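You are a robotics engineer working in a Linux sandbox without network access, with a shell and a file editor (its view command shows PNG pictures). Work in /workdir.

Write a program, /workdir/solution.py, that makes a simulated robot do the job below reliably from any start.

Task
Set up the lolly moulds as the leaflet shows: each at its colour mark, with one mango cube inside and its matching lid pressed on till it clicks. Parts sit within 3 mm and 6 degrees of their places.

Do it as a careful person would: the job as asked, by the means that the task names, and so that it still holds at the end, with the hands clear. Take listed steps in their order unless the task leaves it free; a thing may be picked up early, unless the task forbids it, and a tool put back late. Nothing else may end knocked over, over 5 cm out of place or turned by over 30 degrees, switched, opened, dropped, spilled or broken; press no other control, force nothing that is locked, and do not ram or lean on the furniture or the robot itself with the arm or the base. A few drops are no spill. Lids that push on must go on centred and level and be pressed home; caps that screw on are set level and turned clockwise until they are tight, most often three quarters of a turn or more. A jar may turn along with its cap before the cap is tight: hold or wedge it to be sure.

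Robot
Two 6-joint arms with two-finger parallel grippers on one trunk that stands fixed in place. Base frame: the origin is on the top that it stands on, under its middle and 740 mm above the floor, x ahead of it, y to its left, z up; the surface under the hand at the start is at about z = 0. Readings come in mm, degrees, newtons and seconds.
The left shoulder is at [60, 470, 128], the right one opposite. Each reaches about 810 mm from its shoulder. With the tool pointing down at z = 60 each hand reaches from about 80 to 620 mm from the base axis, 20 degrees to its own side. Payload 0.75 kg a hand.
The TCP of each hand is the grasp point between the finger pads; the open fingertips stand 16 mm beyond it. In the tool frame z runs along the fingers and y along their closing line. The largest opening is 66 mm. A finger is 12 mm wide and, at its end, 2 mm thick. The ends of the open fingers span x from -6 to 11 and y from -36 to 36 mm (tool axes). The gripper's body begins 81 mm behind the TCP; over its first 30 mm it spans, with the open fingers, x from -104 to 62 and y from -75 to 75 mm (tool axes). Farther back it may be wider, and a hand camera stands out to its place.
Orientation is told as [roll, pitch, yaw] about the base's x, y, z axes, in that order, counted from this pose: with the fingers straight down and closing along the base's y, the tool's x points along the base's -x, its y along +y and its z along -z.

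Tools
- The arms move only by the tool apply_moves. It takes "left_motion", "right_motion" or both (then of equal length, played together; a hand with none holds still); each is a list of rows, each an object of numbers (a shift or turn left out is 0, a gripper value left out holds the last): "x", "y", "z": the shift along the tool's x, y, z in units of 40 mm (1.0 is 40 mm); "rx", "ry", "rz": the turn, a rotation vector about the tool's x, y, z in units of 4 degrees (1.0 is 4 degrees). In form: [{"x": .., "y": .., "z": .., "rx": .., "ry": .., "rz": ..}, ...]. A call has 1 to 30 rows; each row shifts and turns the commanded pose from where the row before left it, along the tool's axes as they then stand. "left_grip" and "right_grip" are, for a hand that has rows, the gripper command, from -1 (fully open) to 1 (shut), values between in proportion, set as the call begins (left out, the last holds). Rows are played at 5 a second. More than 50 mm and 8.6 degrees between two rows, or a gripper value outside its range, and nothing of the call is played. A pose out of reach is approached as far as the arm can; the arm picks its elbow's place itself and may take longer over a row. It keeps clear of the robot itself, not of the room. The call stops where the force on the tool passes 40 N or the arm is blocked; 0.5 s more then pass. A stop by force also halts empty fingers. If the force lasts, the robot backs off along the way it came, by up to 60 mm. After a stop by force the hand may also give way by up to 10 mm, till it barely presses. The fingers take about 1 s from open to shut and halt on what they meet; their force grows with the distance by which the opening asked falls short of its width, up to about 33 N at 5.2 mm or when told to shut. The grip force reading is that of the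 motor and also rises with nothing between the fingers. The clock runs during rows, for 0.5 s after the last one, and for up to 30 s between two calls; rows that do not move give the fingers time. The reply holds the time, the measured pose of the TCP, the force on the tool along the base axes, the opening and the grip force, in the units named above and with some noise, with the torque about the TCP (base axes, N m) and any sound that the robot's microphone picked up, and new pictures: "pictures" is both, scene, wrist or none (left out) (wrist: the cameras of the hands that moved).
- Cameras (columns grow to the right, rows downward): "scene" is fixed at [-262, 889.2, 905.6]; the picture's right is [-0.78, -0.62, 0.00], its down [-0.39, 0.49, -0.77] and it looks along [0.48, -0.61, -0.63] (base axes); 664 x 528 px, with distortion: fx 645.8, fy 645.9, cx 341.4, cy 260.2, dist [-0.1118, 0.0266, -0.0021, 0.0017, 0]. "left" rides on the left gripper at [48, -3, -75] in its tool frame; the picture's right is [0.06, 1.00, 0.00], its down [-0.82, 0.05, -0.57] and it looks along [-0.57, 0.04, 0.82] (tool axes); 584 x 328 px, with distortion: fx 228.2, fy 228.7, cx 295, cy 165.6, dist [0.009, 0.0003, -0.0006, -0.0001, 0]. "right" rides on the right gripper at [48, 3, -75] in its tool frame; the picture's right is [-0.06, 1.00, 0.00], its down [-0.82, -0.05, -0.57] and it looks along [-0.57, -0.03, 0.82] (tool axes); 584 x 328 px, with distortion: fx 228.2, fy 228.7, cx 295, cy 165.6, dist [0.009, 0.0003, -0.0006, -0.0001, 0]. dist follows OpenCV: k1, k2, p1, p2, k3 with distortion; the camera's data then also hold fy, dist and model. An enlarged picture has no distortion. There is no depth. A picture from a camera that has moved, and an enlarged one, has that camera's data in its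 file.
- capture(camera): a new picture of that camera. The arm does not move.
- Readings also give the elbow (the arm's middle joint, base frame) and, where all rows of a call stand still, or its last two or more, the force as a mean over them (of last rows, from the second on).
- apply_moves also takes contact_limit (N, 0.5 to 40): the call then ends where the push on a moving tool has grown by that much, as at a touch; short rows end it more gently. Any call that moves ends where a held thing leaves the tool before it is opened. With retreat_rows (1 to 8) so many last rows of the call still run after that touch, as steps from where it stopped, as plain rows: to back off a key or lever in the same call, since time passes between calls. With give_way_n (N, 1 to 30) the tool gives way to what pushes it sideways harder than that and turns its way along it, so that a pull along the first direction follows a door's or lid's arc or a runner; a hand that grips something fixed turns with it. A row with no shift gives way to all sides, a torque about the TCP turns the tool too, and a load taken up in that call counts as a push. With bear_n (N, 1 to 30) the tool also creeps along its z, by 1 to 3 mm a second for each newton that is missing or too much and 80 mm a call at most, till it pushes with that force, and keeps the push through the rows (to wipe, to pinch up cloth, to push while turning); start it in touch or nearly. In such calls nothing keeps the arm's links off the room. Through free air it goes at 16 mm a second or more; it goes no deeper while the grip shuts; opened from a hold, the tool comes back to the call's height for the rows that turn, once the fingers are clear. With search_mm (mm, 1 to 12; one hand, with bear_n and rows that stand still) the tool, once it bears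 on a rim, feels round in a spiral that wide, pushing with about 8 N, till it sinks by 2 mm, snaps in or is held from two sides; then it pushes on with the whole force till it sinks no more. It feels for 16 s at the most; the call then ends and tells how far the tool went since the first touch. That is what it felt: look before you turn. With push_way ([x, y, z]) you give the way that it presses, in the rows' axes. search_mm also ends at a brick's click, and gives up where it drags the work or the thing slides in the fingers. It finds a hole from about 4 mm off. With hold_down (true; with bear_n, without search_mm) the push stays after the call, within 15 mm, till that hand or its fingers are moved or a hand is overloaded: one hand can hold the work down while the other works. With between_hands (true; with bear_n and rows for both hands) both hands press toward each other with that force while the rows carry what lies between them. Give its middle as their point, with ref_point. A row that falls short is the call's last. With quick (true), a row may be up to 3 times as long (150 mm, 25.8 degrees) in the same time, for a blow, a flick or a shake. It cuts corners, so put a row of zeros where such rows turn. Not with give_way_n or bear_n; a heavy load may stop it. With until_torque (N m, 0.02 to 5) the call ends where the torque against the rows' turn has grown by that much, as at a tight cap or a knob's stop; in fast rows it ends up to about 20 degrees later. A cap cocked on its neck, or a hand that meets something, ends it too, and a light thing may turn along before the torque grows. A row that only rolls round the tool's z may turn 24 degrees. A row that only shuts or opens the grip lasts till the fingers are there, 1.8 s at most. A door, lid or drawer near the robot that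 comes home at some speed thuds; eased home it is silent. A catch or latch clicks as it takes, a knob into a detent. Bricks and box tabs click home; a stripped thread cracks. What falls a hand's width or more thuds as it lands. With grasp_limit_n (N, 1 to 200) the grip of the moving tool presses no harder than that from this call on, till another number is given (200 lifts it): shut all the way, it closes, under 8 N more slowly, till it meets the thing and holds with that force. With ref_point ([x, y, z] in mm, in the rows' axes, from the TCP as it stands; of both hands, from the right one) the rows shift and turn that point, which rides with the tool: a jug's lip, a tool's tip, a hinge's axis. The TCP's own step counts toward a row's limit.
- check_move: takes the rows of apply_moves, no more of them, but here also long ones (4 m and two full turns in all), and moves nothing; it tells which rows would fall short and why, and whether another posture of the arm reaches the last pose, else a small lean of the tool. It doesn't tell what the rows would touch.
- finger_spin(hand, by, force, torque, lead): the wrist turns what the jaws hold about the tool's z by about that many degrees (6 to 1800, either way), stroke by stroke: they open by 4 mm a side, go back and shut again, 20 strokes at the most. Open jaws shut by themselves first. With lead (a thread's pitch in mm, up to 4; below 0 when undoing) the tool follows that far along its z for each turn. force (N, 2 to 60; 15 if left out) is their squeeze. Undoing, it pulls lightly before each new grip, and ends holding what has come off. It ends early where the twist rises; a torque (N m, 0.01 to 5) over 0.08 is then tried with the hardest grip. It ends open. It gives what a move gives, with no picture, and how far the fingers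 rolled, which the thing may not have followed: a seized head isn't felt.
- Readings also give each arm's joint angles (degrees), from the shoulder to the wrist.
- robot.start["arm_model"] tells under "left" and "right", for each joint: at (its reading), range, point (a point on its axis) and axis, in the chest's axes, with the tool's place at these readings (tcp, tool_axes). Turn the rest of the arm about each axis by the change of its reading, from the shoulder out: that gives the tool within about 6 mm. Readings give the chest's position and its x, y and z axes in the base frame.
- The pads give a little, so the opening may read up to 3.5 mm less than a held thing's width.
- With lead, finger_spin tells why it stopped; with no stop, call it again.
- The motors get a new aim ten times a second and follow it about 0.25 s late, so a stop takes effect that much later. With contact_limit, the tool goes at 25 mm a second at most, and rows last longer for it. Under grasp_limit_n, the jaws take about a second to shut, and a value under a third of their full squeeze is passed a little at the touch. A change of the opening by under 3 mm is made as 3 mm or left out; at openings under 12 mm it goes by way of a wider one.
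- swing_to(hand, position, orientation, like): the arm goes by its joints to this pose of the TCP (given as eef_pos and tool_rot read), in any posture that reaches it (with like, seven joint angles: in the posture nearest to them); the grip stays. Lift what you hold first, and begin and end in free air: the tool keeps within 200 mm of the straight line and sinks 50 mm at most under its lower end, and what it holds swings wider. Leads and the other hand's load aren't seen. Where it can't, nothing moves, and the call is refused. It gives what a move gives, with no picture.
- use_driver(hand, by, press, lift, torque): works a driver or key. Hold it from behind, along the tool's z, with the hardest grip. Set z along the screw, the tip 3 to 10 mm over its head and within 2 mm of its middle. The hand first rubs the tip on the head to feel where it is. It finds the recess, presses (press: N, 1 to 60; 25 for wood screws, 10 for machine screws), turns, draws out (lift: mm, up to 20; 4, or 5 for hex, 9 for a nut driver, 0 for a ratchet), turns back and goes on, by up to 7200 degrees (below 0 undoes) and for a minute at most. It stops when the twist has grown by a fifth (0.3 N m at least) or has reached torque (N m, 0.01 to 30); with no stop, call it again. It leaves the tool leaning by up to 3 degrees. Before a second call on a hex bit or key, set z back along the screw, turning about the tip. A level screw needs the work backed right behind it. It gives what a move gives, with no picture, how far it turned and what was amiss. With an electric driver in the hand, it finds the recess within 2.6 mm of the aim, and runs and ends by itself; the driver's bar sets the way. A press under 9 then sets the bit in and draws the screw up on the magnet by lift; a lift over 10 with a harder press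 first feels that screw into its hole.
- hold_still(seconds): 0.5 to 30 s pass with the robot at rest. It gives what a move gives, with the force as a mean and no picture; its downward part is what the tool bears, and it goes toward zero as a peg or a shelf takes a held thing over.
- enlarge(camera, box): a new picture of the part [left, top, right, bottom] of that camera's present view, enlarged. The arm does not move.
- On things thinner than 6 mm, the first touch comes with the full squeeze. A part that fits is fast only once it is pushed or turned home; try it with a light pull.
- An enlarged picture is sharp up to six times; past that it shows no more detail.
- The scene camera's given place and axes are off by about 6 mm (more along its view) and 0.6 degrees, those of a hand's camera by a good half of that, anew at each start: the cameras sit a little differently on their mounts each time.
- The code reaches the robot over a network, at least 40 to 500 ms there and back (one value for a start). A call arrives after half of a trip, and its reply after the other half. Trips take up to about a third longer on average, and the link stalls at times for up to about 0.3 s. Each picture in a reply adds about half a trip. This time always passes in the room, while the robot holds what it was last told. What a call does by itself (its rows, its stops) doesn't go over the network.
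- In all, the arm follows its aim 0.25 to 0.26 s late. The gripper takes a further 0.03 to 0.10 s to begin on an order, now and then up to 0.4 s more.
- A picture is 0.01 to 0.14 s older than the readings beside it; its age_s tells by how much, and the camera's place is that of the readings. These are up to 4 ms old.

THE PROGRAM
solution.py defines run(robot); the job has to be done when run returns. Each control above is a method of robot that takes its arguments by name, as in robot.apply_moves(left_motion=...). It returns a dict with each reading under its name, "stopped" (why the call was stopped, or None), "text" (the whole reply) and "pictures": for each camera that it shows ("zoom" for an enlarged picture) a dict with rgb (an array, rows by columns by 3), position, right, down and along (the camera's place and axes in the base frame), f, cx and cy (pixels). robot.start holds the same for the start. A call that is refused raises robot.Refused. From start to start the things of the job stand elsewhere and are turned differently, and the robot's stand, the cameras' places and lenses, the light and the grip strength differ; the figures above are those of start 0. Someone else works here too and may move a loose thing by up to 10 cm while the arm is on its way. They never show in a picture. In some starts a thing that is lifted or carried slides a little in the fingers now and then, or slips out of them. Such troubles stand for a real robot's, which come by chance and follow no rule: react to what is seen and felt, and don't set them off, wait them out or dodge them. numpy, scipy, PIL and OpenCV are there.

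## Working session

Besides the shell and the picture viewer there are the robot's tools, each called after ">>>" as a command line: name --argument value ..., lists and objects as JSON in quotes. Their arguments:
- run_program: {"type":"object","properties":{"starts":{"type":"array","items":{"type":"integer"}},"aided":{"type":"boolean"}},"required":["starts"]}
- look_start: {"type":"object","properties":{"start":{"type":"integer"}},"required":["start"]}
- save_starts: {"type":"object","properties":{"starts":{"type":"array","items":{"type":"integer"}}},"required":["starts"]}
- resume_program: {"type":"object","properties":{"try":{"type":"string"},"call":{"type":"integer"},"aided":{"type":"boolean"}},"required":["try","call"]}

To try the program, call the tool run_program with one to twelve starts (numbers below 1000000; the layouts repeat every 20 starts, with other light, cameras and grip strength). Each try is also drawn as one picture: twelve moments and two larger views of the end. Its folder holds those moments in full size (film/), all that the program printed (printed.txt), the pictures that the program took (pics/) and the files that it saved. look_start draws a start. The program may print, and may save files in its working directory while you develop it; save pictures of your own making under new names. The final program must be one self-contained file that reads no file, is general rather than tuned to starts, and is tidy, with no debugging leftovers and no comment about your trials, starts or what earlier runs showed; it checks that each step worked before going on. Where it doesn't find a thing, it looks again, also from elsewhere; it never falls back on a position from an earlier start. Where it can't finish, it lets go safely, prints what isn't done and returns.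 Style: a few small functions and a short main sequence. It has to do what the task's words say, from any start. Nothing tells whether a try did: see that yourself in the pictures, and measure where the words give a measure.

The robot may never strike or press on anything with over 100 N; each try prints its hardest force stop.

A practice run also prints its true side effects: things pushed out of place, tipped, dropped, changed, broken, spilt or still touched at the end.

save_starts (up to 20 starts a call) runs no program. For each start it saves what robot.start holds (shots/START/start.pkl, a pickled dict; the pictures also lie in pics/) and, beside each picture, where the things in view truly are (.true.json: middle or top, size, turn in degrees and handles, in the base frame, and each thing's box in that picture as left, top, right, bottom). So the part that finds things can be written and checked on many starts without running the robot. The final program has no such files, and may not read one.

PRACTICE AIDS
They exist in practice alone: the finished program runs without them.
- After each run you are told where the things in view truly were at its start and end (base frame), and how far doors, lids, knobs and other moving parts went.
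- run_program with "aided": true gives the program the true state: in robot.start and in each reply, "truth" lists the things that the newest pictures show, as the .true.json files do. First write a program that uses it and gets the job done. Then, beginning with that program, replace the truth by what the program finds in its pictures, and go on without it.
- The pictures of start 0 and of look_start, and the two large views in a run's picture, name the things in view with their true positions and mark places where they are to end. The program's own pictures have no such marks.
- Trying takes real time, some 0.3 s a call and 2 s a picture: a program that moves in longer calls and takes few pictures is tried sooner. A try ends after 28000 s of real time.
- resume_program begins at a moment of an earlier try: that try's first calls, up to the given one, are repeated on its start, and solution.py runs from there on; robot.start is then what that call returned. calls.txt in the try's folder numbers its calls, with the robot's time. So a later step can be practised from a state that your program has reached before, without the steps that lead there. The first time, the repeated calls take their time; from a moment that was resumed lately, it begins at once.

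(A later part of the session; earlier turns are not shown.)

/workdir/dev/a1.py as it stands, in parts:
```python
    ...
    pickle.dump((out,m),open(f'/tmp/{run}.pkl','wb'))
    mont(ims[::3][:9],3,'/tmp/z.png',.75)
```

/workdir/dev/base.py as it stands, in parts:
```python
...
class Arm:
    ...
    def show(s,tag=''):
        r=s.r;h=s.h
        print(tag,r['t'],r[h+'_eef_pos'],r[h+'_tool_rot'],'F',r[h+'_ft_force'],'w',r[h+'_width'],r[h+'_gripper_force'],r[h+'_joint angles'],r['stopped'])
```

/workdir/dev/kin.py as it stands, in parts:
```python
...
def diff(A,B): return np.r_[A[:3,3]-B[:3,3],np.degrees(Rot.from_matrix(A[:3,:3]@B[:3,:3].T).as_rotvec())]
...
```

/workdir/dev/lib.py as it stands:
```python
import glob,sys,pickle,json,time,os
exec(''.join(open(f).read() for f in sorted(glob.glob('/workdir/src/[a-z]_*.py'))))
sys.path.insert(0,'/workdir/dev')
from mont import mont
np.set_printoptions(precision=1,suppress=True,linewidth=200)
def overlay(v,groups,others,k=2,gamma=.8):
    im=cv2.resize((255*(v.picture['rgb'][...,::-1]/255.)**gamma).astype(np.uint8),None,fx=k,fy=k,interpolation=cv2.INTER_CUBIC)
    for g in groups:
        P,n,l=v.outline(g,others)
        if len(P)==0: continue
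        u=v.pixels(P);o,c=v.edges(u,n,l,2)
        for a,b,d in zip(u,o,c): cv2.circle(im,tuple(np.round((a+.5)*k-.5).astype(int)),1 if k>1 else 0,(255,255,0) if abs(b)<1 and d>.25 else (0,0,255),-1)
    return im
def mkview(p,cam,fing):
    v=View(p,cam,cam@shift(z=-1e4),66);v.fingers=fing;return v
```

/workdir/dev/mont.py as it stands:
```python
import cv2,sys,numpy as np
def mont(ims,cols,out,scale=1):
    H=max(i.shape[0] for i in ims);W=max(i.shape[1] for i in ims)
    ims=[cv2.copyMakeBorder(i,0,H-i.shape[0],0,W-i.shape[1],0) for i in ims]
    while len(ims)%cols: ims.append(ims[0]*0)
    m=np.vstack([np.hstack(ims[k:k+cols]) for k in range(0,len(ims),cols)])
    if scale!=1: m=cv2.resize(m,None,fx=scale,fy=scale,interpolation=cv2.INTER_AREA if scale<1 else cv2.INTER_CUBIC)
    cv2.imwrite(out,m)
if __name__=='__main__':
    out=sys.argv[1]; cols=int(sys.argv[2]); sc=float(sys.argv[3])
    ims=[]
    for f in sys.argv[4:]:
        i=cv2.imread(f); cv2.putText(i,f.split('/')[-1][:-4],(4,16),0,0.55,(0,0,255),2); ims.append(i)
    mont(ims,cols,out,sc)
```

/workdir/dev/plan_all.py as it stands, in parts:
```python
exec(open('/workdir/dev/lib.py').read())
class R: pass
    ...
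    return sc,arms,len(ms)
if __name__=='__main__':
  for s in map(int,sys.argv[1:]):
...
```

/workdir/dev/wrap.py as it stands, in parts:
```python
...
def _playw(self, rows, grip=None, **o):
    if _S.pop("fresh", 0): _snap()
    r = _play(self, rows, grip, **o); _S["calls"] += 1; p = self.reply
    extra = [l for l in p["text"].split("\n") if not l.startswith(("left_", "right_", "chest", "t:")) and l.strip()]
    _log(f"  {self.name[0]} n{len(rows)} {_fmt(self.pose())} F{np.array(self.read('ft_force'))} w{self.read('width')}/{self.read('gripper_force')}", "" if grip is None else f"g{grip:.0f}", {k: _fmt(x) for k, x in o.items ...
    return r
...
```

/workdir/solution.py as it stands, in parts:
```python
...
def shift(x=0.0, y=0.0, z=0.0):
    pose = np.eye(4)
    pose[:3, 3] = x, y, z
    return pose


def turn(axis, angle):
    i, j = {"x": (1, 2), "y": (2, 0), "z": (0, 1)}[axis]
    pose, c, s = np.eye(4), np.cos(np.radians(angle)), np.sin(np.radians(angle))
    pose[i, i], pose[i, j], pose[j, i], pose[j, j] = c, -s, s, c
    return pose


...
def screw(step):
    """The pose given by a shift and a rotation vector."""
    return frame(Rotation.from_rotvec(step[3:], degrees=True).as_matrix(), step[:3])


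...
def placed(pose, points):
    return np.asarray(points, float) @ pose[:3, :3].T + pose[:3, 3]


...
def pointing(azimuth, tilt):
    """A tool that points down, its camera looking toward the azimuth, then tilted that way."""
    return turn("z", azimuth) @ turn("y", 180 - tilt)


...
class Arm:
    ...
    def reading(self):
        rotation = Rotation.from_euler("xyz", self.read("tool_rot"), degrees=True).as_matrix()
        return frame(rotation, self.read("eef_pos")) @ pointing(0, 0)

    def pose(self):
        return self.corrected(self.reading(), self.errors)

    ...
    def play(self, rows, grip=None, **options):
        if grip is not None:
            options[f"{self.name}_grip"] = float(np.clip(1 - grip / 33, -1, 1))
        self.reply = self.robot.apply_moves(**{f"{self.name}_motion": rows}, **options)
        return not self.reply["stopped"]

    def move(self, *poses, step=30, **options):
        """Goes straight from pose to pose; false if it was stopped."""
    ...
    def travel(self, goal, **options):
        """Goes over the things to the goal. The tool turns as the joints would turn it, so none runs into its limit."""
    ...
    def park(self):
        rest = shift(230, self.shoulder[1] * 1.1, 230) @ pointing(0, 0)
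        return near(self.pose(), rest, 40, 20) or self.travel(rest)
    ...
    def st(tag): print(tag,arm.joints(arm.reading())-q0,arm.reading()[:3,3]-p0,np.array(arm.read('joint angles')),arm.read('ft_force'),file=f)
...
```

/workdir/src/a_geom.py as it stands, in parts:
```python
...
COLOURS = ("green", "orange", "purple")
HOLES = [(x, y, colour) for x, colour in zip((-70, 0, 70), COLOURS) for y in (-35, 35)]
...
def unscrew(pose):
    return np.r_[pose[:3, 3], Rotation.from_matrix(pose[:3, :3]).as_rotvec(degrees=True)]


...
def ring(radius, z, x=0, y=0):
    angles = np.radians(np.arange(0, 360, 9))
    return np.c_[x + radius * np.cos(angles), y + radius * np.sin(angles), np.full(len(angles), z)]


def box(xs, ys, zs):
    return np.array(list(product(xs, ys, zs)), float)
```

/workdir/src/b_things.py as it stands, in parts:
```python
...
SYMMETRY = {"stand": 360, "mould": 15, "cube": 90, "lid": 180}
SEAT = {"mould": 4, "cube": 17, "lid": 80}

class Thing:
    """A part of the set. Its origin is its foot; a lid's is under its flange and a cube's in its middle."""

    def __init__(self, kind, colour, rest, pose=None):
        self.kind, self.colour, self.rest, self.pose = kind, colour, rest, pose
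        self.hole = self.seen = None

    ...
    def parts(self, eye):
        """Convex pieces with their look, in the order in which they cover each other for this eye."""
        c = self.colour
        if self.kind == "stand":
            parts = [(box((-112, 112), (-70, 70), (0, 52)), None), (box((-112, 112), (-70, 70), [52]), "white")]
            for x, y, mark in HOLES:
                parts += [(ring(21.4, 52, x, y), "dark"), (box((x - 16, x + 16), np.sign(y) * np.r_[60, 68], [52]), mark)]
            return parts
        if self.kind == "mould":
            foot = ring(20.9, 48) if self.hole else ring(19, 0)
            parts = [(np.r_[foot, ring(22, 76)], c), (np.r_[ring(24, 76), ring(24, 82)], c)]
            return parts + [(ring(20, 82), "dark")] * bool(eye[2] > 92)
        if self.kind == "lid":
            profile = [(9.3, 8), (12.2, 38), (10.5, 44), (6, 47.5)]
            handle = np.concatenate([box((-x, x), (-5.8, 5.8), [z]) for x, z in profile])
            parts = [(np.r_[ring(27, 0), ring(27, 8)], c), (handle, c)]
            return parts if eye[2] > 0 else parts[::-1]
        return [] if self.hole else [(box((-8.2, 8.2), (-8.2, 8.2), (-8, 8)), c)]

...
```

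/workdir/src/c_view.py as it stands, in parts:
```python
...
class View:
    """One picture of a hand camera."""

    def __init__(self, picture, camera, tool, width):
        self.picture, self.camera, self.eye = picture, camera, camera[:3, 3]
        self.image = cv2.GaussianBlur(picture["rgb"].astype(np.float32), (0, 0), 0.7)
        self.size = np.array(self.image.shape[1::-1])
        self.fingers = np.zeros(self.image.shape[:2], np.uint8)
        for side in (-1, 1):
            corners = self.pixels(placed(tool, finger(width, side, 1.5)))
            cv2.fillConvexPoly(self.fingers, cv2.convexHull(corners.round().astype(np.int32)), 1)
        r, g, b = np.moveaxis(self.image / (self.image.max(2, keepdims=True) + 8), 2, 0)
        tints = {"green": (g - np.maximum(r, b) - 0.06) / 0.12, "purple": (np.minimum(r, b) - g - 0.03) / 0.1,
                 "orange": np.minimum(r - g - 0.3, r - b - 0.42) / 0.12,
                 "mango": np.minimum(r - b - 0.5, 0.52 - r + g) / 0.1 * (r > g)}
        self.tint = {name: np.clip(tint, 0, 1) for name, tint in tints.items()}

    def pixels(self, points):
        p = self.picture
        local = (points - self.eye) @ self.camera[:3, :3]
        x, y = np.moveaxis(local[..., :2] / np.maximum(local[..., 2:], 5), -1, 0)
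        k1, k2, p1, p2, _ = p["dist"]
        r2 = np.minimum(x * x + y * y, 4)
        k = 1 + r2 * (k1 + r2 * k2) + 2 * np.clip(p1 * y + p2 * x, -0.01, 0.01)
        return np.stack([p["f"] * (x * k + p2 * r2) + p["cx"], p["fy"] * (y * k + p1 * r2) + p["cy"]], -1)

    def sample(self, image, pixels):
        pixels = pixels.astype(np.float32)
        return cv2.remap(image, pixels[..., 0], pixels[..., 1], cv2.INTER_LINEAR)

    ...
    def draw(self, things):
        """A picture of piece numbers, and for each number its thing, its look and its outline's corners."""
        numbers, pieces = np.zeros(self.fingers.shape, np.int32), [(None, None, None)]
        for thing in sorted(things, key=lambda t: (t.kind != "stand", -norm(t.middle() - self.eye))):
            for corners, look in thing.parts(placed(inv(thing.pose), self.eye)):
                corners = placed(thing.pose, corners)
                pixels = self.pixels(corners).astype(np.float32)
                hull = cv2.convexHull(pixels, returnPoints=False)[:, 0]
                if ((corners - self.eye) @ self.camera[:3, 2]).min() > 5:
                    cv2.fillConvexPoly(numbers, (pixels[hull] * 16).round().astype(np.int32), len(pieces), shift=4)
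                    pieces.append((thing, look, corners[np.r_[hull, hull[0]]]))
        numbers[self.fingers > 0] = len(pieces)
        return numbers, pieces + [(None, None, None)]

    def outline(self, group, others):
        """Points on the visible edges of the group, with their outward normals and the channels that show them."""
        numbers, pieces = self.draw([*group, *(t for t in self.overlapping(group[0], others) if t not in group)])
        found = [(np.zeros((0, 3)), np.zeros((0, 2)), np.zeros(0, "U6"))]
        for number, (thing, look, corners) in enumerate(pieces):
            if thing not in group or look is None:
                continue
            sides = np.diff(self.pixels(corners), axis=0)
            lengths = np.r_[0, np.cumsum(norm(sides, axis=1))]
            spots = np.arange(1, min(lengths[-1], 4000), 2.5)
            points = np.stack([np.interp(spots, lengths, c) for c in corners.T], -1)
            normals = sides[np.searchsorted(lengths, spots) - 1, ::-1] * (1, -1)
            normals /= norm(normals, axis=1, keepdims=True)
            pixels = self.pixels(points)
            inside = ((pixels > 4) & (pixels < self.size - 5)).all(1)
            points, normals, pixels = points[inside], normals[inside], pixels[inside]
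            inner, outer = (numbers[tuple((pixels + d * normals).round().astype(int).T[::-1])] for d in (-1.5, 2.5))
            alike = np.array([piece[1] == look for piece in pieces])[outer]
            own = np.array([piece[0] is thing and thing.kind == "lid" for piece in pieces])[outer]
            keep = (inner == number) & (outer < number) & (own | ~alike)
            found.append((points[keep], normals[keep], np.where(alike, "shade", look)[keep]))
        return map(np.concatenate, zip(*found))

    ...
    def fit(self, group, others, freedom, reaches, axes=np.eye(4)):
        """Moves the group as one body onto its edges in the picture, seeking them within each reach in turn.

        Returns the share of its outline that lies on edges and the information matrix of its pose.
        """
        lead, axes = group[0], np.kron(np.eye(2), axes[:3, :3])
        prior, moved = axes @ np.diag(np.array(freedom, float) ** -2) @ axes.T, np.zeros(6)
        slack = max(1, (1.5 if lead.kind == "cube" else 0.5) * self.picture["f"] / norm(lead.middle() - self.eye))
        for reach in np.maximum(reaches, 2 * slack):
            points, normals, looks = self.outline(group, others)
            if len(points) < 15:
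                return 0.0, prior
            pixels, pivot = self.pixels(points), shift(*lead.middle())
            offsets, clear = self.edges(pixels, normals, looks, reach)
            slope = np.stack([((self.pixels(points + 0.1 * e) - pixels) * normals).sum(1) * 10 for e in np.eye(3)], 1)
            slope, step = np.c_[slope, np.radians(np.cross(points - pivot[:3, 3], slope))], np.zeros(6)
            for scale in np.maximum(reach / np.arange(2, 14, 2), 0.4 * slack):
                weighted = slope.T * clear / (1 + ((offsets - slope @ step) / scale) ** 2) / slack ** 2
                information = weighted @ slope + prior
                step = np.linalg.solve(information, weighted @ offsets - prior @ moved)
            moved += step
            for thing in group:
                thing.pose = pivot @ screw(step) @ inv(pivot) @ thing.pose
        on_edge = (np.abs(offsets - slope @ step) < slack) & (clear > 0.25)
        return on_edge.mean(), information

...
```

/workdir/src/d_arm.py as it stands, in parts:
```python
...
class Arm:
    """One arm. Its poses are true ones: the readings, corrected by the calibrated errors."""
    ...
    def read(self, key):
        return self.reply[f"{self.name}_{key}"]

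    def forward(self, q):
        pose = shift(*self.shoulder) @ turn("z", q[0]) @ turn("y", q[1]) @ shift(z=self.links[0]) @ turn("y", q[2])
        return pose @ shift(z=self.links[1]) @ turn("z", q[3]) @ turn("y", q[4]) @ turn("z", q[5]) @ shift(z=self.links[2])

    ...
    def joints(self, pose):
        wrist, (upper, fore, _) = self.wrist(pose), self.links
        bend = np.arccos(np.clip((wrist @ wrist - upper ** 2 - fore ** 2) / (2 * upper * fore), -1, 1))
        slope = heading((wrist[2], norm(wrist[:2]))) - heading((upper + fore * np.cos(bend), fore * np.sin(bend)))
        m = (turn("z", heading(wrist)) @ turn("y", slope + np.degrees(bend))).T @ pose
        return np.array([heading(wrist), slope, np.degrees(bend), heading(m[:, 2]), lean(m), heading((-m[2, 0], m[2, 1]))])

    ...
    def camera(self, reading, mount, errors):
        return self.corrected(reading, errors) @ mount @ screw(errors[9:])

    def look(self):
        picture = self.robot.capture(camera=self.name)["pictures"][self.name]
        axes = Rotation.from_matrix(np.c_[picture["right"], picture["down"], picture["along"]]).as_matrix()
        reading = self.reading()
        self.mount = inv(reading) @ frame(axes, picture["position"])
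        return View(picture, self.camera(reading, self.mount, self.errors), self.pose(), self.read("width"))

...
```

```bash
cd /workdir; sed -i 's/if not l.startswith(("left_", "right_", "chest", "t:"))/if not l.startswith(("left", "right", "chest", "t:"))/' dev/wrap.py
cat > dev/lg.sh <<'E'
#!/bin/bash
# lg.sh run from to
awk -F'[][]' -v a=$2 -v b=$3 '$2>=a && $2<=b' /workdir/runs/$1/log.txt | sed -E 's/(left|right) joints allow[^]]*\]//; s/  +/ /g; s/grasp_limit_n/lim/' | cut -c1-${4:-190}
E
chmod +x dev/lg.sh; dev/lg.sh 007_start3 465 480;  dev/lg.sh 007_start3 503 510
cat > dev/show.py <<'E'
# show.py run out cols scale look... : overlays of what the program believed after each look
exec(open('/workdir/dev/lib.py').read())
def load(run):
    D=pickle.load(open(f'/workdir/runs/{run}/views.pkl','rb'))
    fs=[f for f in sorted(glob.glob(f'/workdir/runs/{run}/pics/*.png'),key=lambda f:int(os.path.basename(f).split('_')[0])) if not os.path.basename(f).startswith('000') and f.endswith(('left.png','right.png'))]
    for d,f in zip(D['views'],fs[-len(D['views']):]): d['file']=f
    return D
def view(d):
    return View(dict(d['picture'],rgb=np.ascontiguousarray(cv2.imread(d['file'])[...,::-1])),d['camera'],d['tool'],d['width'])
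def things(d,key='things'):
    out=[]
    for k,c,r,p,h in d.get(key) or []:
        t=Thing(k,c,r,p);t.hole=h;out.append(t)
    return out
if __name__=='__main__':
    D=load(sys.argv[1]);ims=[]
    for a in sys.argv[4:]:
        d=D['views'][int(a.rstrip('r'))];v=view(d);T=things(d)
        im=overlay(v,[[t] for t in T] if not a.endswith('r') else [],T,2);cv2.putText(im,a,(6,40),0,1.2,(0,0,255),3);ims.append(im)
    mont(ims,int(sys.argv[2]),'/tmp/z.png',float(sys.argv[3]))
E
grep ' look ' runs/007_start3/log.txt | awk '{printf "%s%s ",$1,$3}'
```

```text
[465] look 68 right <[341.5 -29.1 170.6] az3 t0>
[465] held True moved in tool axes [ 0.9 0.9 -2.3] [-0.1 -3.1 -0. ]
[465] stand True [ 1. 0.1 -0. ] -0.25
[465] aim (right (0 35 orange)) -> <[345.1 -31.7 113.7] az3 t3>
[466] r n4 <[345.6 -32.3 140.9] az3 t3> F[5.1 6.6 4. ] w10.9/33.5 
[467] r n2 <[345.9 -31.4 128. ] az3 t3> F[1.7 1.5 3.5] w10.9/33.0 
[468] r n1 <[345.4 -32.2 123.2] az3 t3> F[2. 3. 5.] w10.9/33.1 
[469] r n1 <[345.4 -32. 122. ] az3 t3> F[-5.5 -8.2 -0.3] w10.9/32.7 
[470] r n1 <[343.6 -32.6 121.8] az3 t3> F[ -9.8 -15.5 -4.2] w10.9/32.9 
[471] r n1 <[343.3 -32.1 122.1] az3 t3> F[ -7.3 -13.3 -4. ] w10.9/33.1 
[472] r n1 <[344.5 -31.2 122.6] az3 t3> F[-5.1 -6.6 -1.6] w10.9/32.8 
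[473] r n1 <[345. -31.3 122.8] az3 t3> F[-7.5 -9.6 -4.5] w10.9/32.9 
[474] r n1 <[345.9 -30.7 123.3] az3 t3> F[-2.2 -3.3 1. ] w10.9/33.3 
[475] r n2 <[347.4 -30.7 121.3] az3 t3> F[ 7.8 12.3 12.5] w10.9/33.2 
[476] r n15 <[350.5 -28.3 116.9] az3 t3> F[ 3.7 4.9 31.6] w12.2/33.0 {'bear_n': '28', 'push_way': '(-0.0 -0.0 1.0)'} 
[477] r n4 <[350.1 -27.1 110.5] az3 t3> F[ 2.4 3.6 23.5] w25.7/0.0 g26 
[478] r n3 <[345.9 -31.1 117.4] az3 t3> F[ -8.8 -14.1 -3. ] w26.0/0.1 
[479] r n3 <[348.3 -34.1 205.9] az3 t3> F[ -8.7 -11.4 -5.4] w66.0/0.0 g66 
[480] look 69 right <[348.3 -34.1 205.9] az3 t3>
[480] stand True [0.1 0. 0.3] 0.14
[480] put (right (0 35 orange) <[345.1 -31.7 113.7] az3 t3>) -> True
[480] serve (lid (0 35 orange)) -> True
[480] best_take (lid (70 -35 purple)) -> (right plid@[ 416. -385. 60.] <[ 416.6 -380.9 83.8] az74 t0> <[ 4. 0. 34.] az-0 t0> 12)
[503] r n1 <[417.8 -96.7 125.2] az4 t2> F[ 3. 2.6 -2.1] w10.9/33.3 
[504] r n1 <[417.7 -96.6 125.2] az4 t2> F[11.8 12.1 0.5] w10.9/33.0 
[505] r n1 <[418.7 -95.4 125.1] az4 t1> F[14.9 14.4 2.5] w10.9/32.9 
[506] r n2 <[417. -95. 121.1] az3 t2> F[11.3 11.3 0.9] w10.9/32.8 
[507] r n15 <[421.1 -96.7 117.9] az3 t3> F[ 0.7 -1. 32.9] w11.2/33.5 {'bear_n': '28', 'push_way': '(-0.0 -0.0 1.0)'} heard: snap
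[508] r n4 <[421.2 -93. 108.4] az3 t3> F[-1.7 -1.3 17.2] w25.0/0.1 g25 
[509] r n3 <[418.1 -95.2 123. ] az3 t1> F[-10.1 -11.1 -3.8] w25.2/0.0 
[510] r n3 <[420.9 -93.7 206.6] az4 t1> F[-13.5 -13. -7.7] w66.0/0.0 g66 
[3]0 [5]1 [7]2 [9]3 [11]4 [13]5 [15]6 [17]7 [19]8 [21]9 [24]10 [27]11 [29]12 [31]13 [33]14 [35]15 [37]16 [39]17 [41]18 [43]19 [46]20 [48]21 [50]22 [52]23 [70]24 [86]25 [88]26 [101]27 [110]28 [121]29 [123]30 [133]31 [149]32 [151]33 [165]34 [177]35 [179]36 [194]37 [205]38 [207]39 [227]40 [243]41 [246]42 [260]43 [273]44 [275]45 [284]46 [297]47 [299]48 [308]49 [321]50 [323]51 [337]52 [350]53 [352]54 [354]55 [367]56 [376]57 [378]58 [389]59 [402]60 [406]61 [408]62 [410]63 [430]64 [445]65 [448]66 [450]67 [465]68 [480]69 [482]70 [496]71 [511]72 [513]73 [527]74 [536]75 [551]76 [553]77 [556]78 [566]79 [581]80 [583]81 [598]82 [613]83 
```

```bash
cd /workdir; python3 dev/show.py 007_start3 2 0.62 24 25 33 68 69 83
```

```text
(no output)
```

View /tmp/z.png

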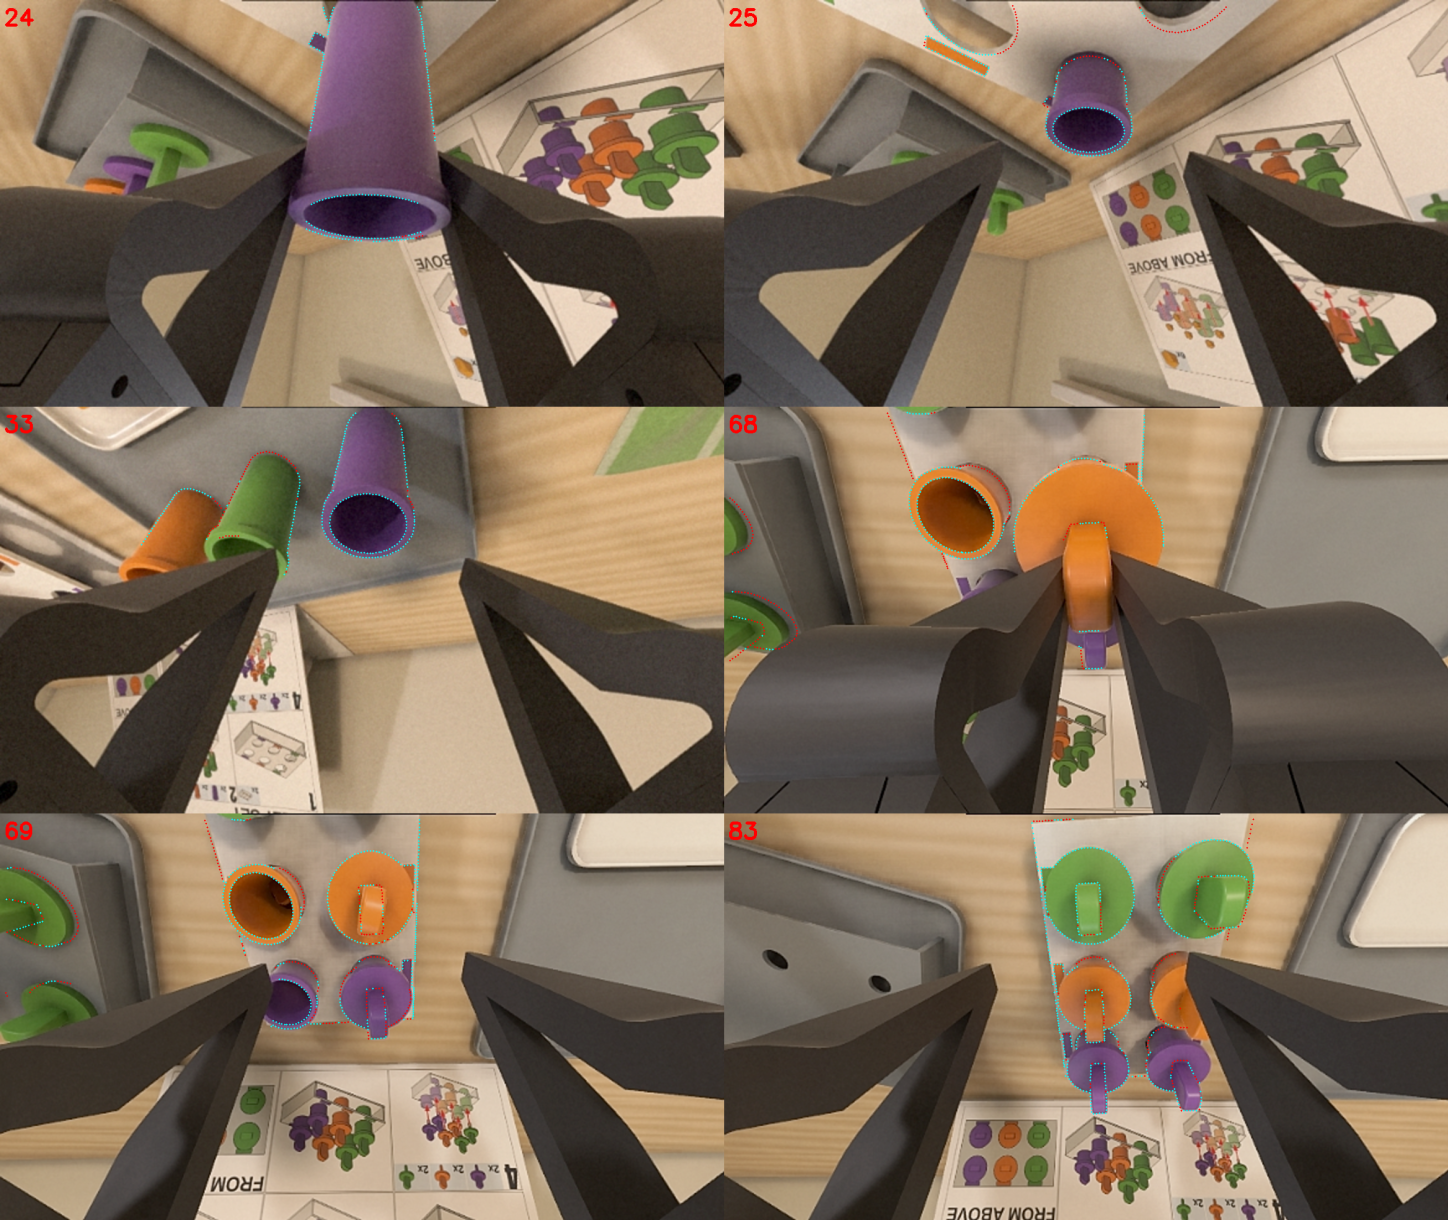

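```bash
cd /workdir; cat > /tmp/f.py <<'E'
exec(open('/workdir/dev/lib.py').read())
np.set_printoptions(precision=2)
class R: pass
for run in ('008_start3','008_start14'):
    r=R();r.start=pickle.load(open(f'/workdir/shots/{run[9:]}/start.pkl','rb'))
    D=pickle.load(open(f'runs/{run}/fr.pkl','rb'))
    for name,k in (('left',0),('left',1),('right',0)):
        arm=Arm(r,name);L=D[name][50*k:50*k+50];T=[];G=[]
        for c,m,w,P in L:
            P0=arm.forward(m);J=np.array([np.r_[(arm.forward(m+.01*e)-P0)[:3,3]/1000,np.radians(unscrew(arm.forward(m+.01*e)@inv(P0))[3:])]/np.radians(.01) for e in np.eye(6)])
            T.append(J@w);G.append(c-m)
        T=np.array(T);G=np.array(G);o=[]
        for j in range(6):
            g=np.abs(G[:,j]-np.median(G[:,j]))<(1.5 if j in(1,2) else .6)
            a,b=np.polyfit(T[g,j],G[g,j],1);o.append(f"{a:6.2f}{b:+.2f} r{np.std(G[g,j]-a*T[g,j]-b):.2f} T{np.percentile(T[:,j],10):.1f}..{np.percentile(T[:,j],90):.1f}")
        print(run[9:],name[0],k,' |'.join(o))
E
python3 /tmp/f.py
```

```text
3 l 0  -0.26+0.03 r0.18 T-0.4..0.7 | -0.24-0.61 r0.59 T-2.1..3.6 | -0.12+0.20 r0.39 T-3.0..3.4 | -0.60-0.25 r0.20 T-0.1..0.2 | -0.02-0.35 r0.25 T-2.3..2.4 | -1.61+0.03 r0.22 T-0.1..0.1
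3 l 1  -0.59-0.02 r0.15 T-0.2..0.2 | -0.34+0.18 r0.32 T-1.0..1.6 | -0.20-0.33 r0.27 T-2.3..2.2 | -0.64+0.05 r0.16 T-0.2..0.2 | -0.14+0.31 r0.24 T-1.3..1.0 | -1.84-0.04 r0.18 T-0.0..0.0
3 r 0  -0.15+0.09 r0.14 T-0.3..0.3 | -0.30-0.10 r0.45 T-1.3..2.2 | -0.18-0.08 r0.33 T-2.6..2.7 | -0.87-0.21 r0.19 T-0.2..0.2 | -0.04+0.01 r0.26 T-1.8..2.0 | -3.92+0.09 r0.20 T-0.0..0.0
14 l 0  -0.12+0.03 r0.15 T-0.4..0.7 | -0.24-0.90 r0.63 T-2.0..3.3 | -0.09+0.49 r0.35 T-2.9..3.8 | -0.62-0.22 r0.25 T-0.1..0.1 | -0.05-0.60 r0.26 T-2.5..3.0 | -1.24+0.00 r0.25 T-0.1..0.1
14 l 1  -0.56-0.10 r0.18 T-0.3..0.2 | -0.30-0.16 r0.33 T-1.0..1.6 | -0.22+0.06 r0.24 T-2.7..2.4 | -0.49+0.05 r0.16 T-0.3..0.2 | -0.04-0.03 r0.23 T-1.5..1.1 | -5.12-0.08 r0.20 T-0.0..0.0
14 r 0  -0.00-0.23 r0.13 T-0.2..0.3 | -0.36-0.32 r0.49 T-1.3..2.3 | -0.17-0.13 r0.40 T-2.0..3.1 | -1.03+0.61 r0.17 T-0.2..0.2 |  0.01+0.01 r0.24 T-1.3..2.2 | -4.56-0.23 r0.20 T-0.0..0.0
```

```bash
cd /workdir; python3 - <<'E' > /tmp/err3.py
import pickle
D=pickle.load(open('runs/007_start3/views.pkl','rb'))
print('ERR=',{k:v.round(4).tolist() for k,v in D['errors'].items()})
E
cat /tmp/err3.py | cut -c1-400; cat > /tmp/t3.py <<'E'
def run(robot):
    import pickle
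    arms=[Arm(robot,n) for n in ('left','right')];arms[0].park();arm=arms[1];arm.errors=np.array(ERR['right'])
    cmd=arm.reading();L=[];play=arm.play
    def tracked(rows,*a,**k):
        nonlocal cmd
        for r in rows: cmd=cmd@screw(np.array([r.get(n,0) for n in ("x","y","z","rx","ry","rz")])*((40,)*3+(4,)*3))
        ok=play(rows,*a,**k);L.append((tag,cmd,arm.reading(),np.r_[arm.read('ft_force'),arm.read('moment')],ok));return ok
    arm.play=tracked
    S=shift(339.9,-67.2,52)@turn('z',3.2)
    for tag,(x,az,tilt) in enumerate(((35,50,0),(35,50,40),(35,0,35),(-35,140,30),(-35,60,20))):
        G=shift(*placed(S,(x,0,0)))@pointing(az,tilt)@shift(x=-4,z=-16)
        arm.travel(shift(z=40)@G,grip=0)
        for h in (25,15,9,5): arm.move(shift(z=h)@G)
        f0=None
        for i in range(16):
            g=G.copy();g[2,3]=arm.pose()[2,3]-3;arm.move(g)
            if arm.read('ft_force')[2]>30: break
        for i in range(3):
            g=G.copy();g[2,3]=arm.pose()[2,3];arm.move(g)
        for i in range(5):
            g=G.copy();g[2,3]=arm.pose()[2,3]+8;arm.move(g)
    pickle.dump(L,open('fr.pkl','wb'))
E
cat src/[a-d]_*.py /tmp/err3.py /tmp/t3.py > solution.py
```

```text
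ERR= {'left': [0.684, -0.2163, 0.2548, -1.5218, -0.1747, -2.3855, 0.0296, -0.0578, -0.1444, -1.1187, 1.5684, -1.7729, 0.2475, 0.0034, -0.0491], 'right': [-0.3175, -0.2631, -0.4855, 1.3772, -0.3696, -0.0656, 0.1627, 0.278, -0.1063, -0.353, 1.0832, 1.9201, -0.103, 0.3076, 0.1684]}
```

>>> run_program --starts '[3]'

```text
start 3: the program ran to its end; ended at 129 s after 131 calls; force stops 1, the hardest at 40 N; side effects: none; picture: runs/010_start3/film.png
truly, at the start (base frame, mm): lolly stand middle [337.0, -68.0, 26.0], turned 3.0 degrees; lolly mould middle [383.0, 230.0, 45.0], turned -90.0 degrees; mango cube middle [250.0, 285.0, 17.0], turned -90.0 degrees; lolly mould middle [468.0, 230.0, 45.0], turned -90.0 degrees; mango cube middle [292.0, 285.0, 17.0], turned -90.0 degrees; lolly mould middle [383.0, 150.0, 45.0], turned -90.0 degrees; mango cube middle [250.0, 230.0, 17.0], turned -90.0 degrees; lolly mould middle [468.0, 150.0, 45.0], turned -90.0 degrees; mango cube middle [292.0, 230.0, 17.0], turned -90.0 degrees; lolly mould middle [383.0, 310.0, 45.0], turned -90.0 degrees; mango cube middle [250.0, 175.0, 17.0], turned -90.0 degrees; lolly mould middle [468.0, 310.0, 45.0], turned -90.0 degrees; mango cube middle [292.0, 175.0, 17.0], turned -90.0 degrees; stick lid middle [434.0, -312.0, 55.0], turned -106.0 degrees; stick lid middle [347.0, -288.0, 55.0], turned -106.0 degrees; stick lid middle [390.0, -466.0, 55.0], turned -106.0 degrees
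truly, at the end (base frame, mm): lolly stand middle [336.0, -69.0, 26.0], turned 3.0 degrees; lolly mould middle [383.0, 230.0, 45.0], turned -90.0 degrees; mango cube middle [250.0, 285.0, 17.0], turned -90.0 degrees; lolly mould middle [468.0, 230.0, 45.0], turned -90.0 degrees; mango cube middle [292.0, 285.0, 17.0], turned -90.0 degrees; lolly mould middle [383.0, 150.0, 45.0], turned -90.0 degrees; mango cube middle [250.0, 230.0, 17.0], turned -90.0 degrees; lolly mould middle [468.0, 150.0, 45.0], turned -90.0 degrees; mango cube middle [292.0, 230.0, 17.0], turned -90.0 degrees; lolly mould middle [383.0, 310.0, 45.0], turned -90.0 degrees; mango cube middle [250.0, 175.0, 17.0], turned -90.0 degrees; lolly mould middle [468.0, 310.0, 45.0], turned -90.0 degrees; mango cube middle [292.0, 175.0, 17.0], turned -90.0 degrees; stick lid middle [434.0, -312.0, 55.0], turned -106.0 degrees; stick lid middle [347.0, -288.0, 55.0], turned -106.0 degrees; stick lid middle [390.0, -466.0, 55.0], turned -106.0 degrees
```

```bash
cd /workdir; cat > /tmp/f.py <<'E'
exec(open('/workdir/dev/lib.py').read())
np.set_printoptions(precision=1)
class R: pass
r=R();r.start=pickle.load(open(f'/workdir/shots/3/start.pkl','rb'));arm=Arm(r,'right')
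L=pickle.load(open(f'runs/010_start3/fr.pkl','rb'))
for tag in range(5):
    S=[l for l in L if l[0]==tag];i0=max(i for i,l in enumerate(S) if l[2][2,3]>S[-6][2][2,3]+6 and i<len(S)-6)
    b=S[i0];print('tag',tag)
    for k,(t,c,m,w,ok) in enumerate(S[i0:]):
        q=arm.joints(m);P0=arm.forward(q);J=np.array([(arm.forward(q+.01*e)-P0)[:3,3]/1000/np.radians(.01) for e in np.eye(6)])
        lag=arm.joints(c)-q
        if tag in (0,1) and k%2==0 or k==len(S)-i0-6: print((m-b[2])[:3,3],'F',w[:3],w[3:].round(2).tolist(),'lag',lag,'tau',J@w[:3],'' if ok else 'STOP')
E
python3 /tmp/f.py | sed 's/  */ /g'
```

```text
tag 0
[0. 0. 0.] F [2. 1.7 4.1] [-0.23, 0.19, -0.04] lag [-0. 0.5 0.2 0.1 -0.3 -0.5] tau [-0.3 -2.2 -1.9 -0.1 -0.5 0. ] 
[ 0.5 0.1 -8.7] F [0.8 0.6 3.9] [-0.23, 0.16, 0.0] lag [-0.1 0.4 -0. 0.2 0.2 0.1] tau [-0.1 -2.1 -1.4 -0.1 -0.2 0. ] 
[ 0.3 -0.2 -9.4] F [ 3.6 4.5 13.8] [-0.42, 0.23, 0.07] lag [ 0. 0.7 0.6 0.1 -0.7 0.4] tau [-0. -7.5 -5.6 -0.1 -1.1 0. ] 
[ 0.3 -0.2 -9.4] F [-3.4 -4.5 17.7] [-0.29, 0.43, -0.02] lag [ 0.1 1.3 0.6 -0.1 -1. 0.2] tau [-0.1 -8.8 -3.6 -0.1 1.2 0. ] 
[ 0.4 -0.3 -9.4] F [-2.2 -3.2 22.9] [-0.54, 0.39, -0.12] lag [ 0. 1.9 0.7 0.1 -1.4 -0.2] tau [ -0.1 -11.5 -5.6 -0.1 0.8 0. ] 
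[ 0.4 -0.3 -9.4] F [-10.4 -14.3 28.7] [-0.28, 0.31, -0.1] lag [ 0.2 2.7 0.5 -0.2 -1.4 -0.3] tau [ -0.3 -13.7 -3.6 -0.2 3.6 0. ] 
[-4.2 4. -9.3] F [4.2 7.8 4.2] [-0.24, 0.26, -0.04] lag [-0.5 3.3 0.7 0.1 -1.7 -0.6] tau [ 0.7 -2.7 -3.6 0.2 -1.7 0. ] STOP
[-0.1 0.8 -9.2] F [-4.8 -4.7 1.1] [0.16, -0.23, 0.01] lag [-0.7 3.9 0.9 -0. -1.9 -0.6] tau [ 0.5 -0.2 1.5 0.2 1.3 0. ] 
[ 0.1 0.7 -9.2] F [-6.5 -5.2 7.6] [0.31, 0.05, 0.0] lag [-0.7 4.4 1.1 -0.4 -2. -0.4] tau [ 1. -3.4 -0. 0.4 1.6 0. ] 
[ 0.1 0.7 -9.2] F [-8.8 -6.8 8.6] [0.24, -0.08, 0.02] lag [-0.9 4.8 1. -0.3 -1.8 -0.6] tau [ 1.4 -3.8 0.4 0.5 2.2 0. ] 
[ 0. 0.7 -9.4] F [-6.7 -5.6 8.5] [0.3, -0.11, -0.07] lag [-1.1 4.7 1.1 -0.2 -1.5 -0.9] tau [ 0.9 -3.8 -0.2 0.3 1.7 0. ] 
[ 4.9 -8. -7.5] F [ -8. -11.5 -2.7] [0.29, -0.13, 0.0] lag [ 0. 3.5 0.5 0.3 -1.9 -0.3] tau [-0.5 2.2 4.5 -0.1 2.8 0. ] 
[ 1. 0.3 -3.4] F [ 4.9 6.1 -3.3] [-0.19, 0.25, 0.01] lag [ 0.2 2. 0.7 0.4 -2. -0.4] tau [-0. 1.3 -1.1 -0. -1.6 0. ] 
tag 1
[0. 0. 0.] F [0.9 0.8 5. ] [-0.22, 0.18, -0.11] lag [ 0. 4.9 0.5 2.5 -2.5 -2.7] tau [-0.1 -2.6 -2.2 -0.1 -0.8 0. ] 
[ -0.7 1.2 -10.6] F [0.5 0.9 5. ] [-0.22, 0.21, -0.07] lag [-0.1 4.6 0.6 0. -2.5 -0.3] tau [ 0.1 -2.6 -2.2 -0. -0.8 0. ] 
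[ 1.1 -0.1 -13. ] F [-4.5 -5. 5.5] [0.21, -0.15, 0.08] lag [-0. 5.1 0.3 1.9 -1.9 -1.9] tau [ 0.2 -2.4 0.2 0. 0.3 0. ] 
[ 1.2 -0.2 -13.1] F [-5.6 -9.8 10.7] [0.28, -0.05, 0.02] lag [ 0.3 5.7 0.3 1.5 -1.7 -1.6] tau [-0.8 -4.7 -0.2 -0.1 0.4 0. ] 
[ 1.2 0.4 -12.9] F [ -9. -11.7 16. ] [0.13, -0.19, 0.08] lag [ 0.6 6.3 0.5 0.7 -1.8 -0.6] tau [-0. -7.2 -0.9 -0. 0.3 0. ] 
[ 1.5 0.8 -13. ] F [ -7.9 -12.4 19.1] [0.18, -0.2, 0.08] lag [ 0.7 6.7 0.7 1.6 -1.3 -1.5] tau [-0.7 -8.7 -2.1 -0.1 -0.1 0. ] 
[ 1.5 0.8 -13. ] F [-4.7 -6.4 24.1] [0.1, -0.15, 0.1] lag [ 0.9 7. 1. 2.4 -1. -2.3] tau [ -0.1 -11.7 -6.2 -0.1 -1.8 0. ] 
[ 1.6 0.7 -13. ] F [-3.3 -7.6 25.4] [0.3, -0.3, 0.11] lag [ 1.3 7.4 1.4 0.7 -0.7 -0.3] tau [ -1. -12.3 -6.6 -0.2 -1.9 0. ] 
[ 1.6 0.7 -13. ] F [-2.8 -8.5 29.3] [0.34, -0.22, 0.09] lag [ 1.3 7.8 1.7 3. -0.6 -2.5] tau [ -1.5 -14.3 -7.9 -0.3 -2.2 0. ] 
[ 1.7 0.6 -13.1] F [-1.7 -6.7 31.5] [0.1, -0.3, 0.04] lag [ 1.8 8.1 2.2 1. -0.5 -0.6] tau [ -1.4 -15.5 -9.4 -0.3 -2.9 0. ] 
[ 1.6 0.7 -13. ] F [ 6.6 0. 25.2] [0.56, -0.38, 0.01] lag [ 1.9 7.8 2.3 2.4 0.4 -1.8] tau [ -2.6 -12.9 -10.6 -0.4 -3.5 0. ] 
[ 1.4 0.5 -12.9] F [ 6.7 1.2 24.6] [0.44, -0.5, 0.08] lag [ 2. 7.6 2.6 2.4 0.3 -2. ] tau [ -2.3 -12.7 -10.7 -0.4 -3.7 0. ] 
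[ -0.9 -0.2 -12.8] F [ 9.3 4.7 21.1] [0.49, -0.5, 0.07] lag [ 1.8 6.7 2.6 3.4 0.4 -2.8] tau [ -2.3 -11.2 -10.8 -0.4 -3.9 0. ] 
[ -5.1 -2.7 -12.8] F [ 8.5 7.1 13.2] [0.24, -0.19, -0.05] lag [ 1.4 5.7 1.9 1.9 -1.1 -1.5] tau [-1.2 -7.2 -8.4 -0.3 -3.2 0. ] 
[ -6.1 -2.6 -12.6] F [-0.8 -3.7 7.4] [-0.05, 0.07, -0.02] lag [ 0.5 5.2 0.6 1.7 -2.5 -1.8] tau [-0.8 -3.5 -1.5 -0.1 -0.3 0. ] 
tag 2
[ 0.5 1. -6.4] F [13.9 15. 28.4] [0.51, -0.47, 0.37] lag [ 0.7 7.1 3.1 4.5 -0.2 -0.5] tau [ -1. -15.3 -14.8 -4.4 -3.2 0. ] 
tag 3
[-0.4 -0.5 -6.9] F [-1.5 -6.4 29.1] [-0.22, 0.44, 0.07] lag [ 0.5 6.4 0.6 -1.4 -2.5 -1.6] tau [ -1. -12.9 -6. 1.8 1.8 0. ] 
tag 4
[ 0.4 1.1 -7.1] F [ -4.3 -10. 23. ] [0.3, -0.07, -0.01] lag [ 0.3 6.8 1.5 1.7 -1.3 -1.4] tau [ -0.7 -10.1 -4. -0.2 0.5 0. ] 
```

```bash
cd /workdir; python3 - <<'E'
p='src/c_view.py'; s=open(p).read()
a=s.index('    def __init__'); b=s.index('        self.fingers = np.zeros')
s=s[:a]+'''    def __init__(self, picture, camera, tool, width):
        self.camera, self.eye, self.size = camera, camera[:3, 3], np.array(picture["rgb"].shape[1::-1])
        self.lens = np.array([[picture["f"], 0, picture["cx"]], [0, picture["fy"], picture["cy"]], [0, 0, 1]])
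        maps = cv2.initUndistortRectifyMap(self.lens, np.array(picture["dist"], float), None, self.lens, self.size, cv2.CV_32FC1)
        straight = cv2.remap(picture["rgb"].astype(np.float32), *maps, cv2.INTER_CUBIC, borderMode=cv2.BORDER_REPLICATE)
        self.image = cv2.GaussianBlur(straight, (0, 0), 0.7).clip(0)
'''+s[b:]
a=s.index('    def pixels'); b=s.index('    def sample')
s=s[:a]+'''    def pixels(self, points):
        local = (points - self.eye) @ self.camera[:3, :3]
        return local[..., :2] / np.maximum(local[..., 2:], 5) * self.lens.diagonal()[:2] + self.lens[:2, 2]

'''+s[b:]
s=s.replace('self.picture["f"]','self.lens[0, 0]')
a=s.index('                corners = placed(thing.pose, corners)'); b=s.index('        numbers[self.fingers > 0]')
s=s[:a]+'''                corners = placed(thing.pose, corners)
                corners = corners[(corners - self.eye) @ self.camera[:3, 2] > 15]
                if len(corners) > 2:
                    pixels = self.pixels(corners).astype(np.float32)
                    hull = cv2.convexHull(pixels, returnPoints=False)[:, 0]
                    cv2.fillConvexPoly(numbers, (pixels[hull] * 16).round().astype(np.int32), len(pieces), shift=4)
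                    pieces.append((thing, look, corners[np.r_[hull, hull[0]]]))
'''+s[b:]
a=s.index('            sides = np.diff('); b=s.index('            inner, outer =')
s=s[:a]+'''            sides = np.diff(self.pixels(corners), axis=0)
            lengths = np.r_[0, np.cumsum(norm(sides, axis=1))]
            spots = np.arange(1, lengths[-1], 2.5)
            nearness = 1 / ((corners - self.eye) @ self.camera[:3, 2])
            points = np.stack([np.interp(spots, lengths, c * nearness) / np.interp(spots, lengths, nearness) for c in corners.T], -1)
            normals = sides[np.searchsorted(lengths, spots) - 1, ::-1] * (1, -1)
            normals /= norm(normals, axis=1, keepdims=True)
            pixels = self.pixels(points)
            inside = ((pixels > 4) & (pixels < self.size - 5)).all(1)
            if thing.kind == "stand" and look not in COLOURS:
                # The plate's edges are sharp only where they hide its sides.
                downward = ((self.pixels(points - (0, 0, 4)) - pixels) * normals).sum(1)
                inside &= downward * (1 if look == "white" else -1) < 0.7
            points, normals, pixels = points[inside], normals[inside], pixels[inside]
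'''+s[b:]
open(p,'w').write(s)
p='src/b_things.py'; s=open(p).read()
s=s.replace('SEAT = {"mould": 4, "cube": 17, "lid": 80}','SEAT = {"mould": 7, "cube": 20, "lid": 83.5}').replace('ring(20.9, 48)','ring(20.8, 45)')
s=s.replace('''            parts = [(box((-112, 112), (-70, 70), (0, 52)), None), (box((-112, 112), (-70, 70), [52]), "white")]''','''            plate = box(range(-112, 113, 28), range(-70, 71, 35), [52])
            parts = [(np.r_[plate, plate - (0, 0, 52)], None), (plate, "white")]''')
open(p,'w').write(s)
p='dev/lib.py'; s=open(p).read()
s=s.replace("(255*(v.picture['rgb'][...,::-1]/255.)**gamma)","(255*(v.image[...,::-1].clip(0,255)/255.)**gamma)")
open(p,'w').write(s)
E
cat > /tmp/b.py <<'E'
exec(open('/workdir/dev/show.py').read().split("if __name__")[0])
D=load('007_start3');S0=shift(339.9,-67.0)@turn('z',3.2)
idx=[24,25,27,28,29,31,32,34,35,37,38,40,41,43,44,46,47,49,50,52,53,56,57,59,60,64,65,68,69,71,72,74,76,79,80,82,83]
V={i:view(D['views'][i]) for i in idx};ims=[]
for free in ((20,20,1,.15,.15,20),(1.5,1.5,.5,.1,.1,.5)):
  out=[];E=[]
  for i in idx:
    d=D['views'][i];v=V[i];T=things(d);st=T[0];st.pose=S0.copy()
    for t in T:
        if t.hole: t.pose=S0@shift(*t.hole[:2],SEAT[t.kind])
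    G=[st]+[t for t in T if t.hole]
    s,inf=v.fit(G,T,free,(6,4,3,0,0))
    hole=min(HOLES,key=lambda h:norm(placed(S0,(*h[:2],0))[:2]-(d['tool']@shift(z=80))[:2,3]))
    e=placed(st.pose,(*hole[:2],70))-placed(S0,(*hole[:2],70));E.append(e)
    out.append(f"{i}:{s:.2f}[{e[0]:.1f},{e[1]:.1f},{e[2]:.1f}]")
    if i in (25,29,34,52,68,83) and free[0]<5: ims.append(overlay(v,[G],T)[:400])
  print(*out);print(np.mean(E,0),np.std(E,0).round(2).tolist())
mont(ims,2,'/tmp/z.png',.62)
E
python3 /tmp/b.py
```

```text
24:1.00[0.9,-0.2,-0.0] 25:0.95[0.7,0.4,-0.2] 27:0.89[0.8,0.1,0.7] 28:0.82[0.7,0.4,0.6] 29:0.89[0.7,0.2,0.2] 31:0.82[0.6,0.1,0.9] 32:0.87[0.4,0.3,0.2] 34:0.76[0.0,0.5,-0.1] 35:0.85[-0.5,-0.0,-0.8] 37:0.79[0.2,-0.4,-0.1] 38:0.77[0.3,-0.3,-0.2] 40:0.83[1.1,-0.3,0.8] 41:0.78[1.0,-0.4,1.1] 43:0.90[0.7,0.4,0.1] 44:0.88[0.6,0.8,-0.9] 46:0.68[0.4,-0.0,0.4] 47:0.77[0.3,-0.3,-0.6] 49:0.66[0.9,-0.3,0.6] 50:0.72[0.3,0.1,0.1] 52:0.65[0.4,-1.1,0.0] 53:0.87[0.1,0.0,-0.4] 56:0.60[0.5,-0.2,-0.2] 57:0.80[0.4,-0.0,-0.2] 59:0.65[0.6,-0.7,0.8] 60:0.81[0.5,-0.5,0.4] 64:0.89[0.2,1.1,-0.5] 65:0.88[0.6,1.8,-0.5] 68:0.86[0.6,1.3,-0.1] 69:0.86[1.0,1.5,0.2] 71:0.66[1.0,2.0,0.6] 72:0.75[0.1,2.7,1.1] 74:0.81[0.5,1.3,-0.3] 76:0.86[0.6,1.3,0.1] 79:0.65[0.7,1.7,1.4] 80:0.78[0.0,2.1,0.6] 82:0.72[0.4,1.6,0.5] 83:0.77[-0.3,2.2,1.0]
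[0.5 0.5 0.2] [0.35, 0.93, 0.55]
24:1.00[0.8,-0.2,0.1] 25:0.95[0.6,0.4,-0.2] 27:0.87[0.9,-0.0,0.5] 28:0.81[1.3,0.0,0.1] 29:0.87[0.8,0.1,0.1] 31:0.82[0.6,-0.0,0.7] 32:0.87[0.4,0.3,0.2] 34:0.77[-0.0,0.5,-0.0] 35:0.85[-0.5,0.0,-0.7] 37:0.80[0.2,-0.4,-0.1] 38:0.78[0.2,-0.3,-0.2] 40:0.84[1.1,-0.4,0.7] 41:0.78[1.0,-0.4,0.8] 43:0.90[0.7,0.4,0.1] 44:0.88[0.5,0.9,-0.8] 46:0.65[0.4,-0.0,0.3] 47:0.76[0.2,-0.2,-0.6] 49:0.68[0.9,-0.2,0.7] 50:0.72[0.4,-0.0,-0.1] 52:0.65[0.4,-1.1,0.0] 53:0.86[0.1,0.1,-0.3] 56:0.60[0.5,-0.2,-0.2] 57:0.80[0.4,-0.1,-0.2] 59:0.64[0.6,-0.7,0.6] 60:0.80[0.5,-0.6,0.3] 64:0.90[0.2,1.1,-0.4] 65:0.89[0.5,1.8,-0.4] 68:0.86[0.6,1.3,-0.1] 69:0.87[1.0,1.5,0.2] 71:0.68[0.9,1.9,0.5] 72:0.73[0.2,2.8,0.7] 74:0.80[0.5,1.3,-0.2] 76:0.85[0.7,1.3,0.2] 79:0.62[0.8,1.6,0.5] 80:0.77[0.1,2.1,0.5] 82:0.71[0.4,1.6,0.4] 83:0.76[-0.2,2.1,0.8]
[0.5 0.5 0.1] [0.36, 0.93, 0.42]
```

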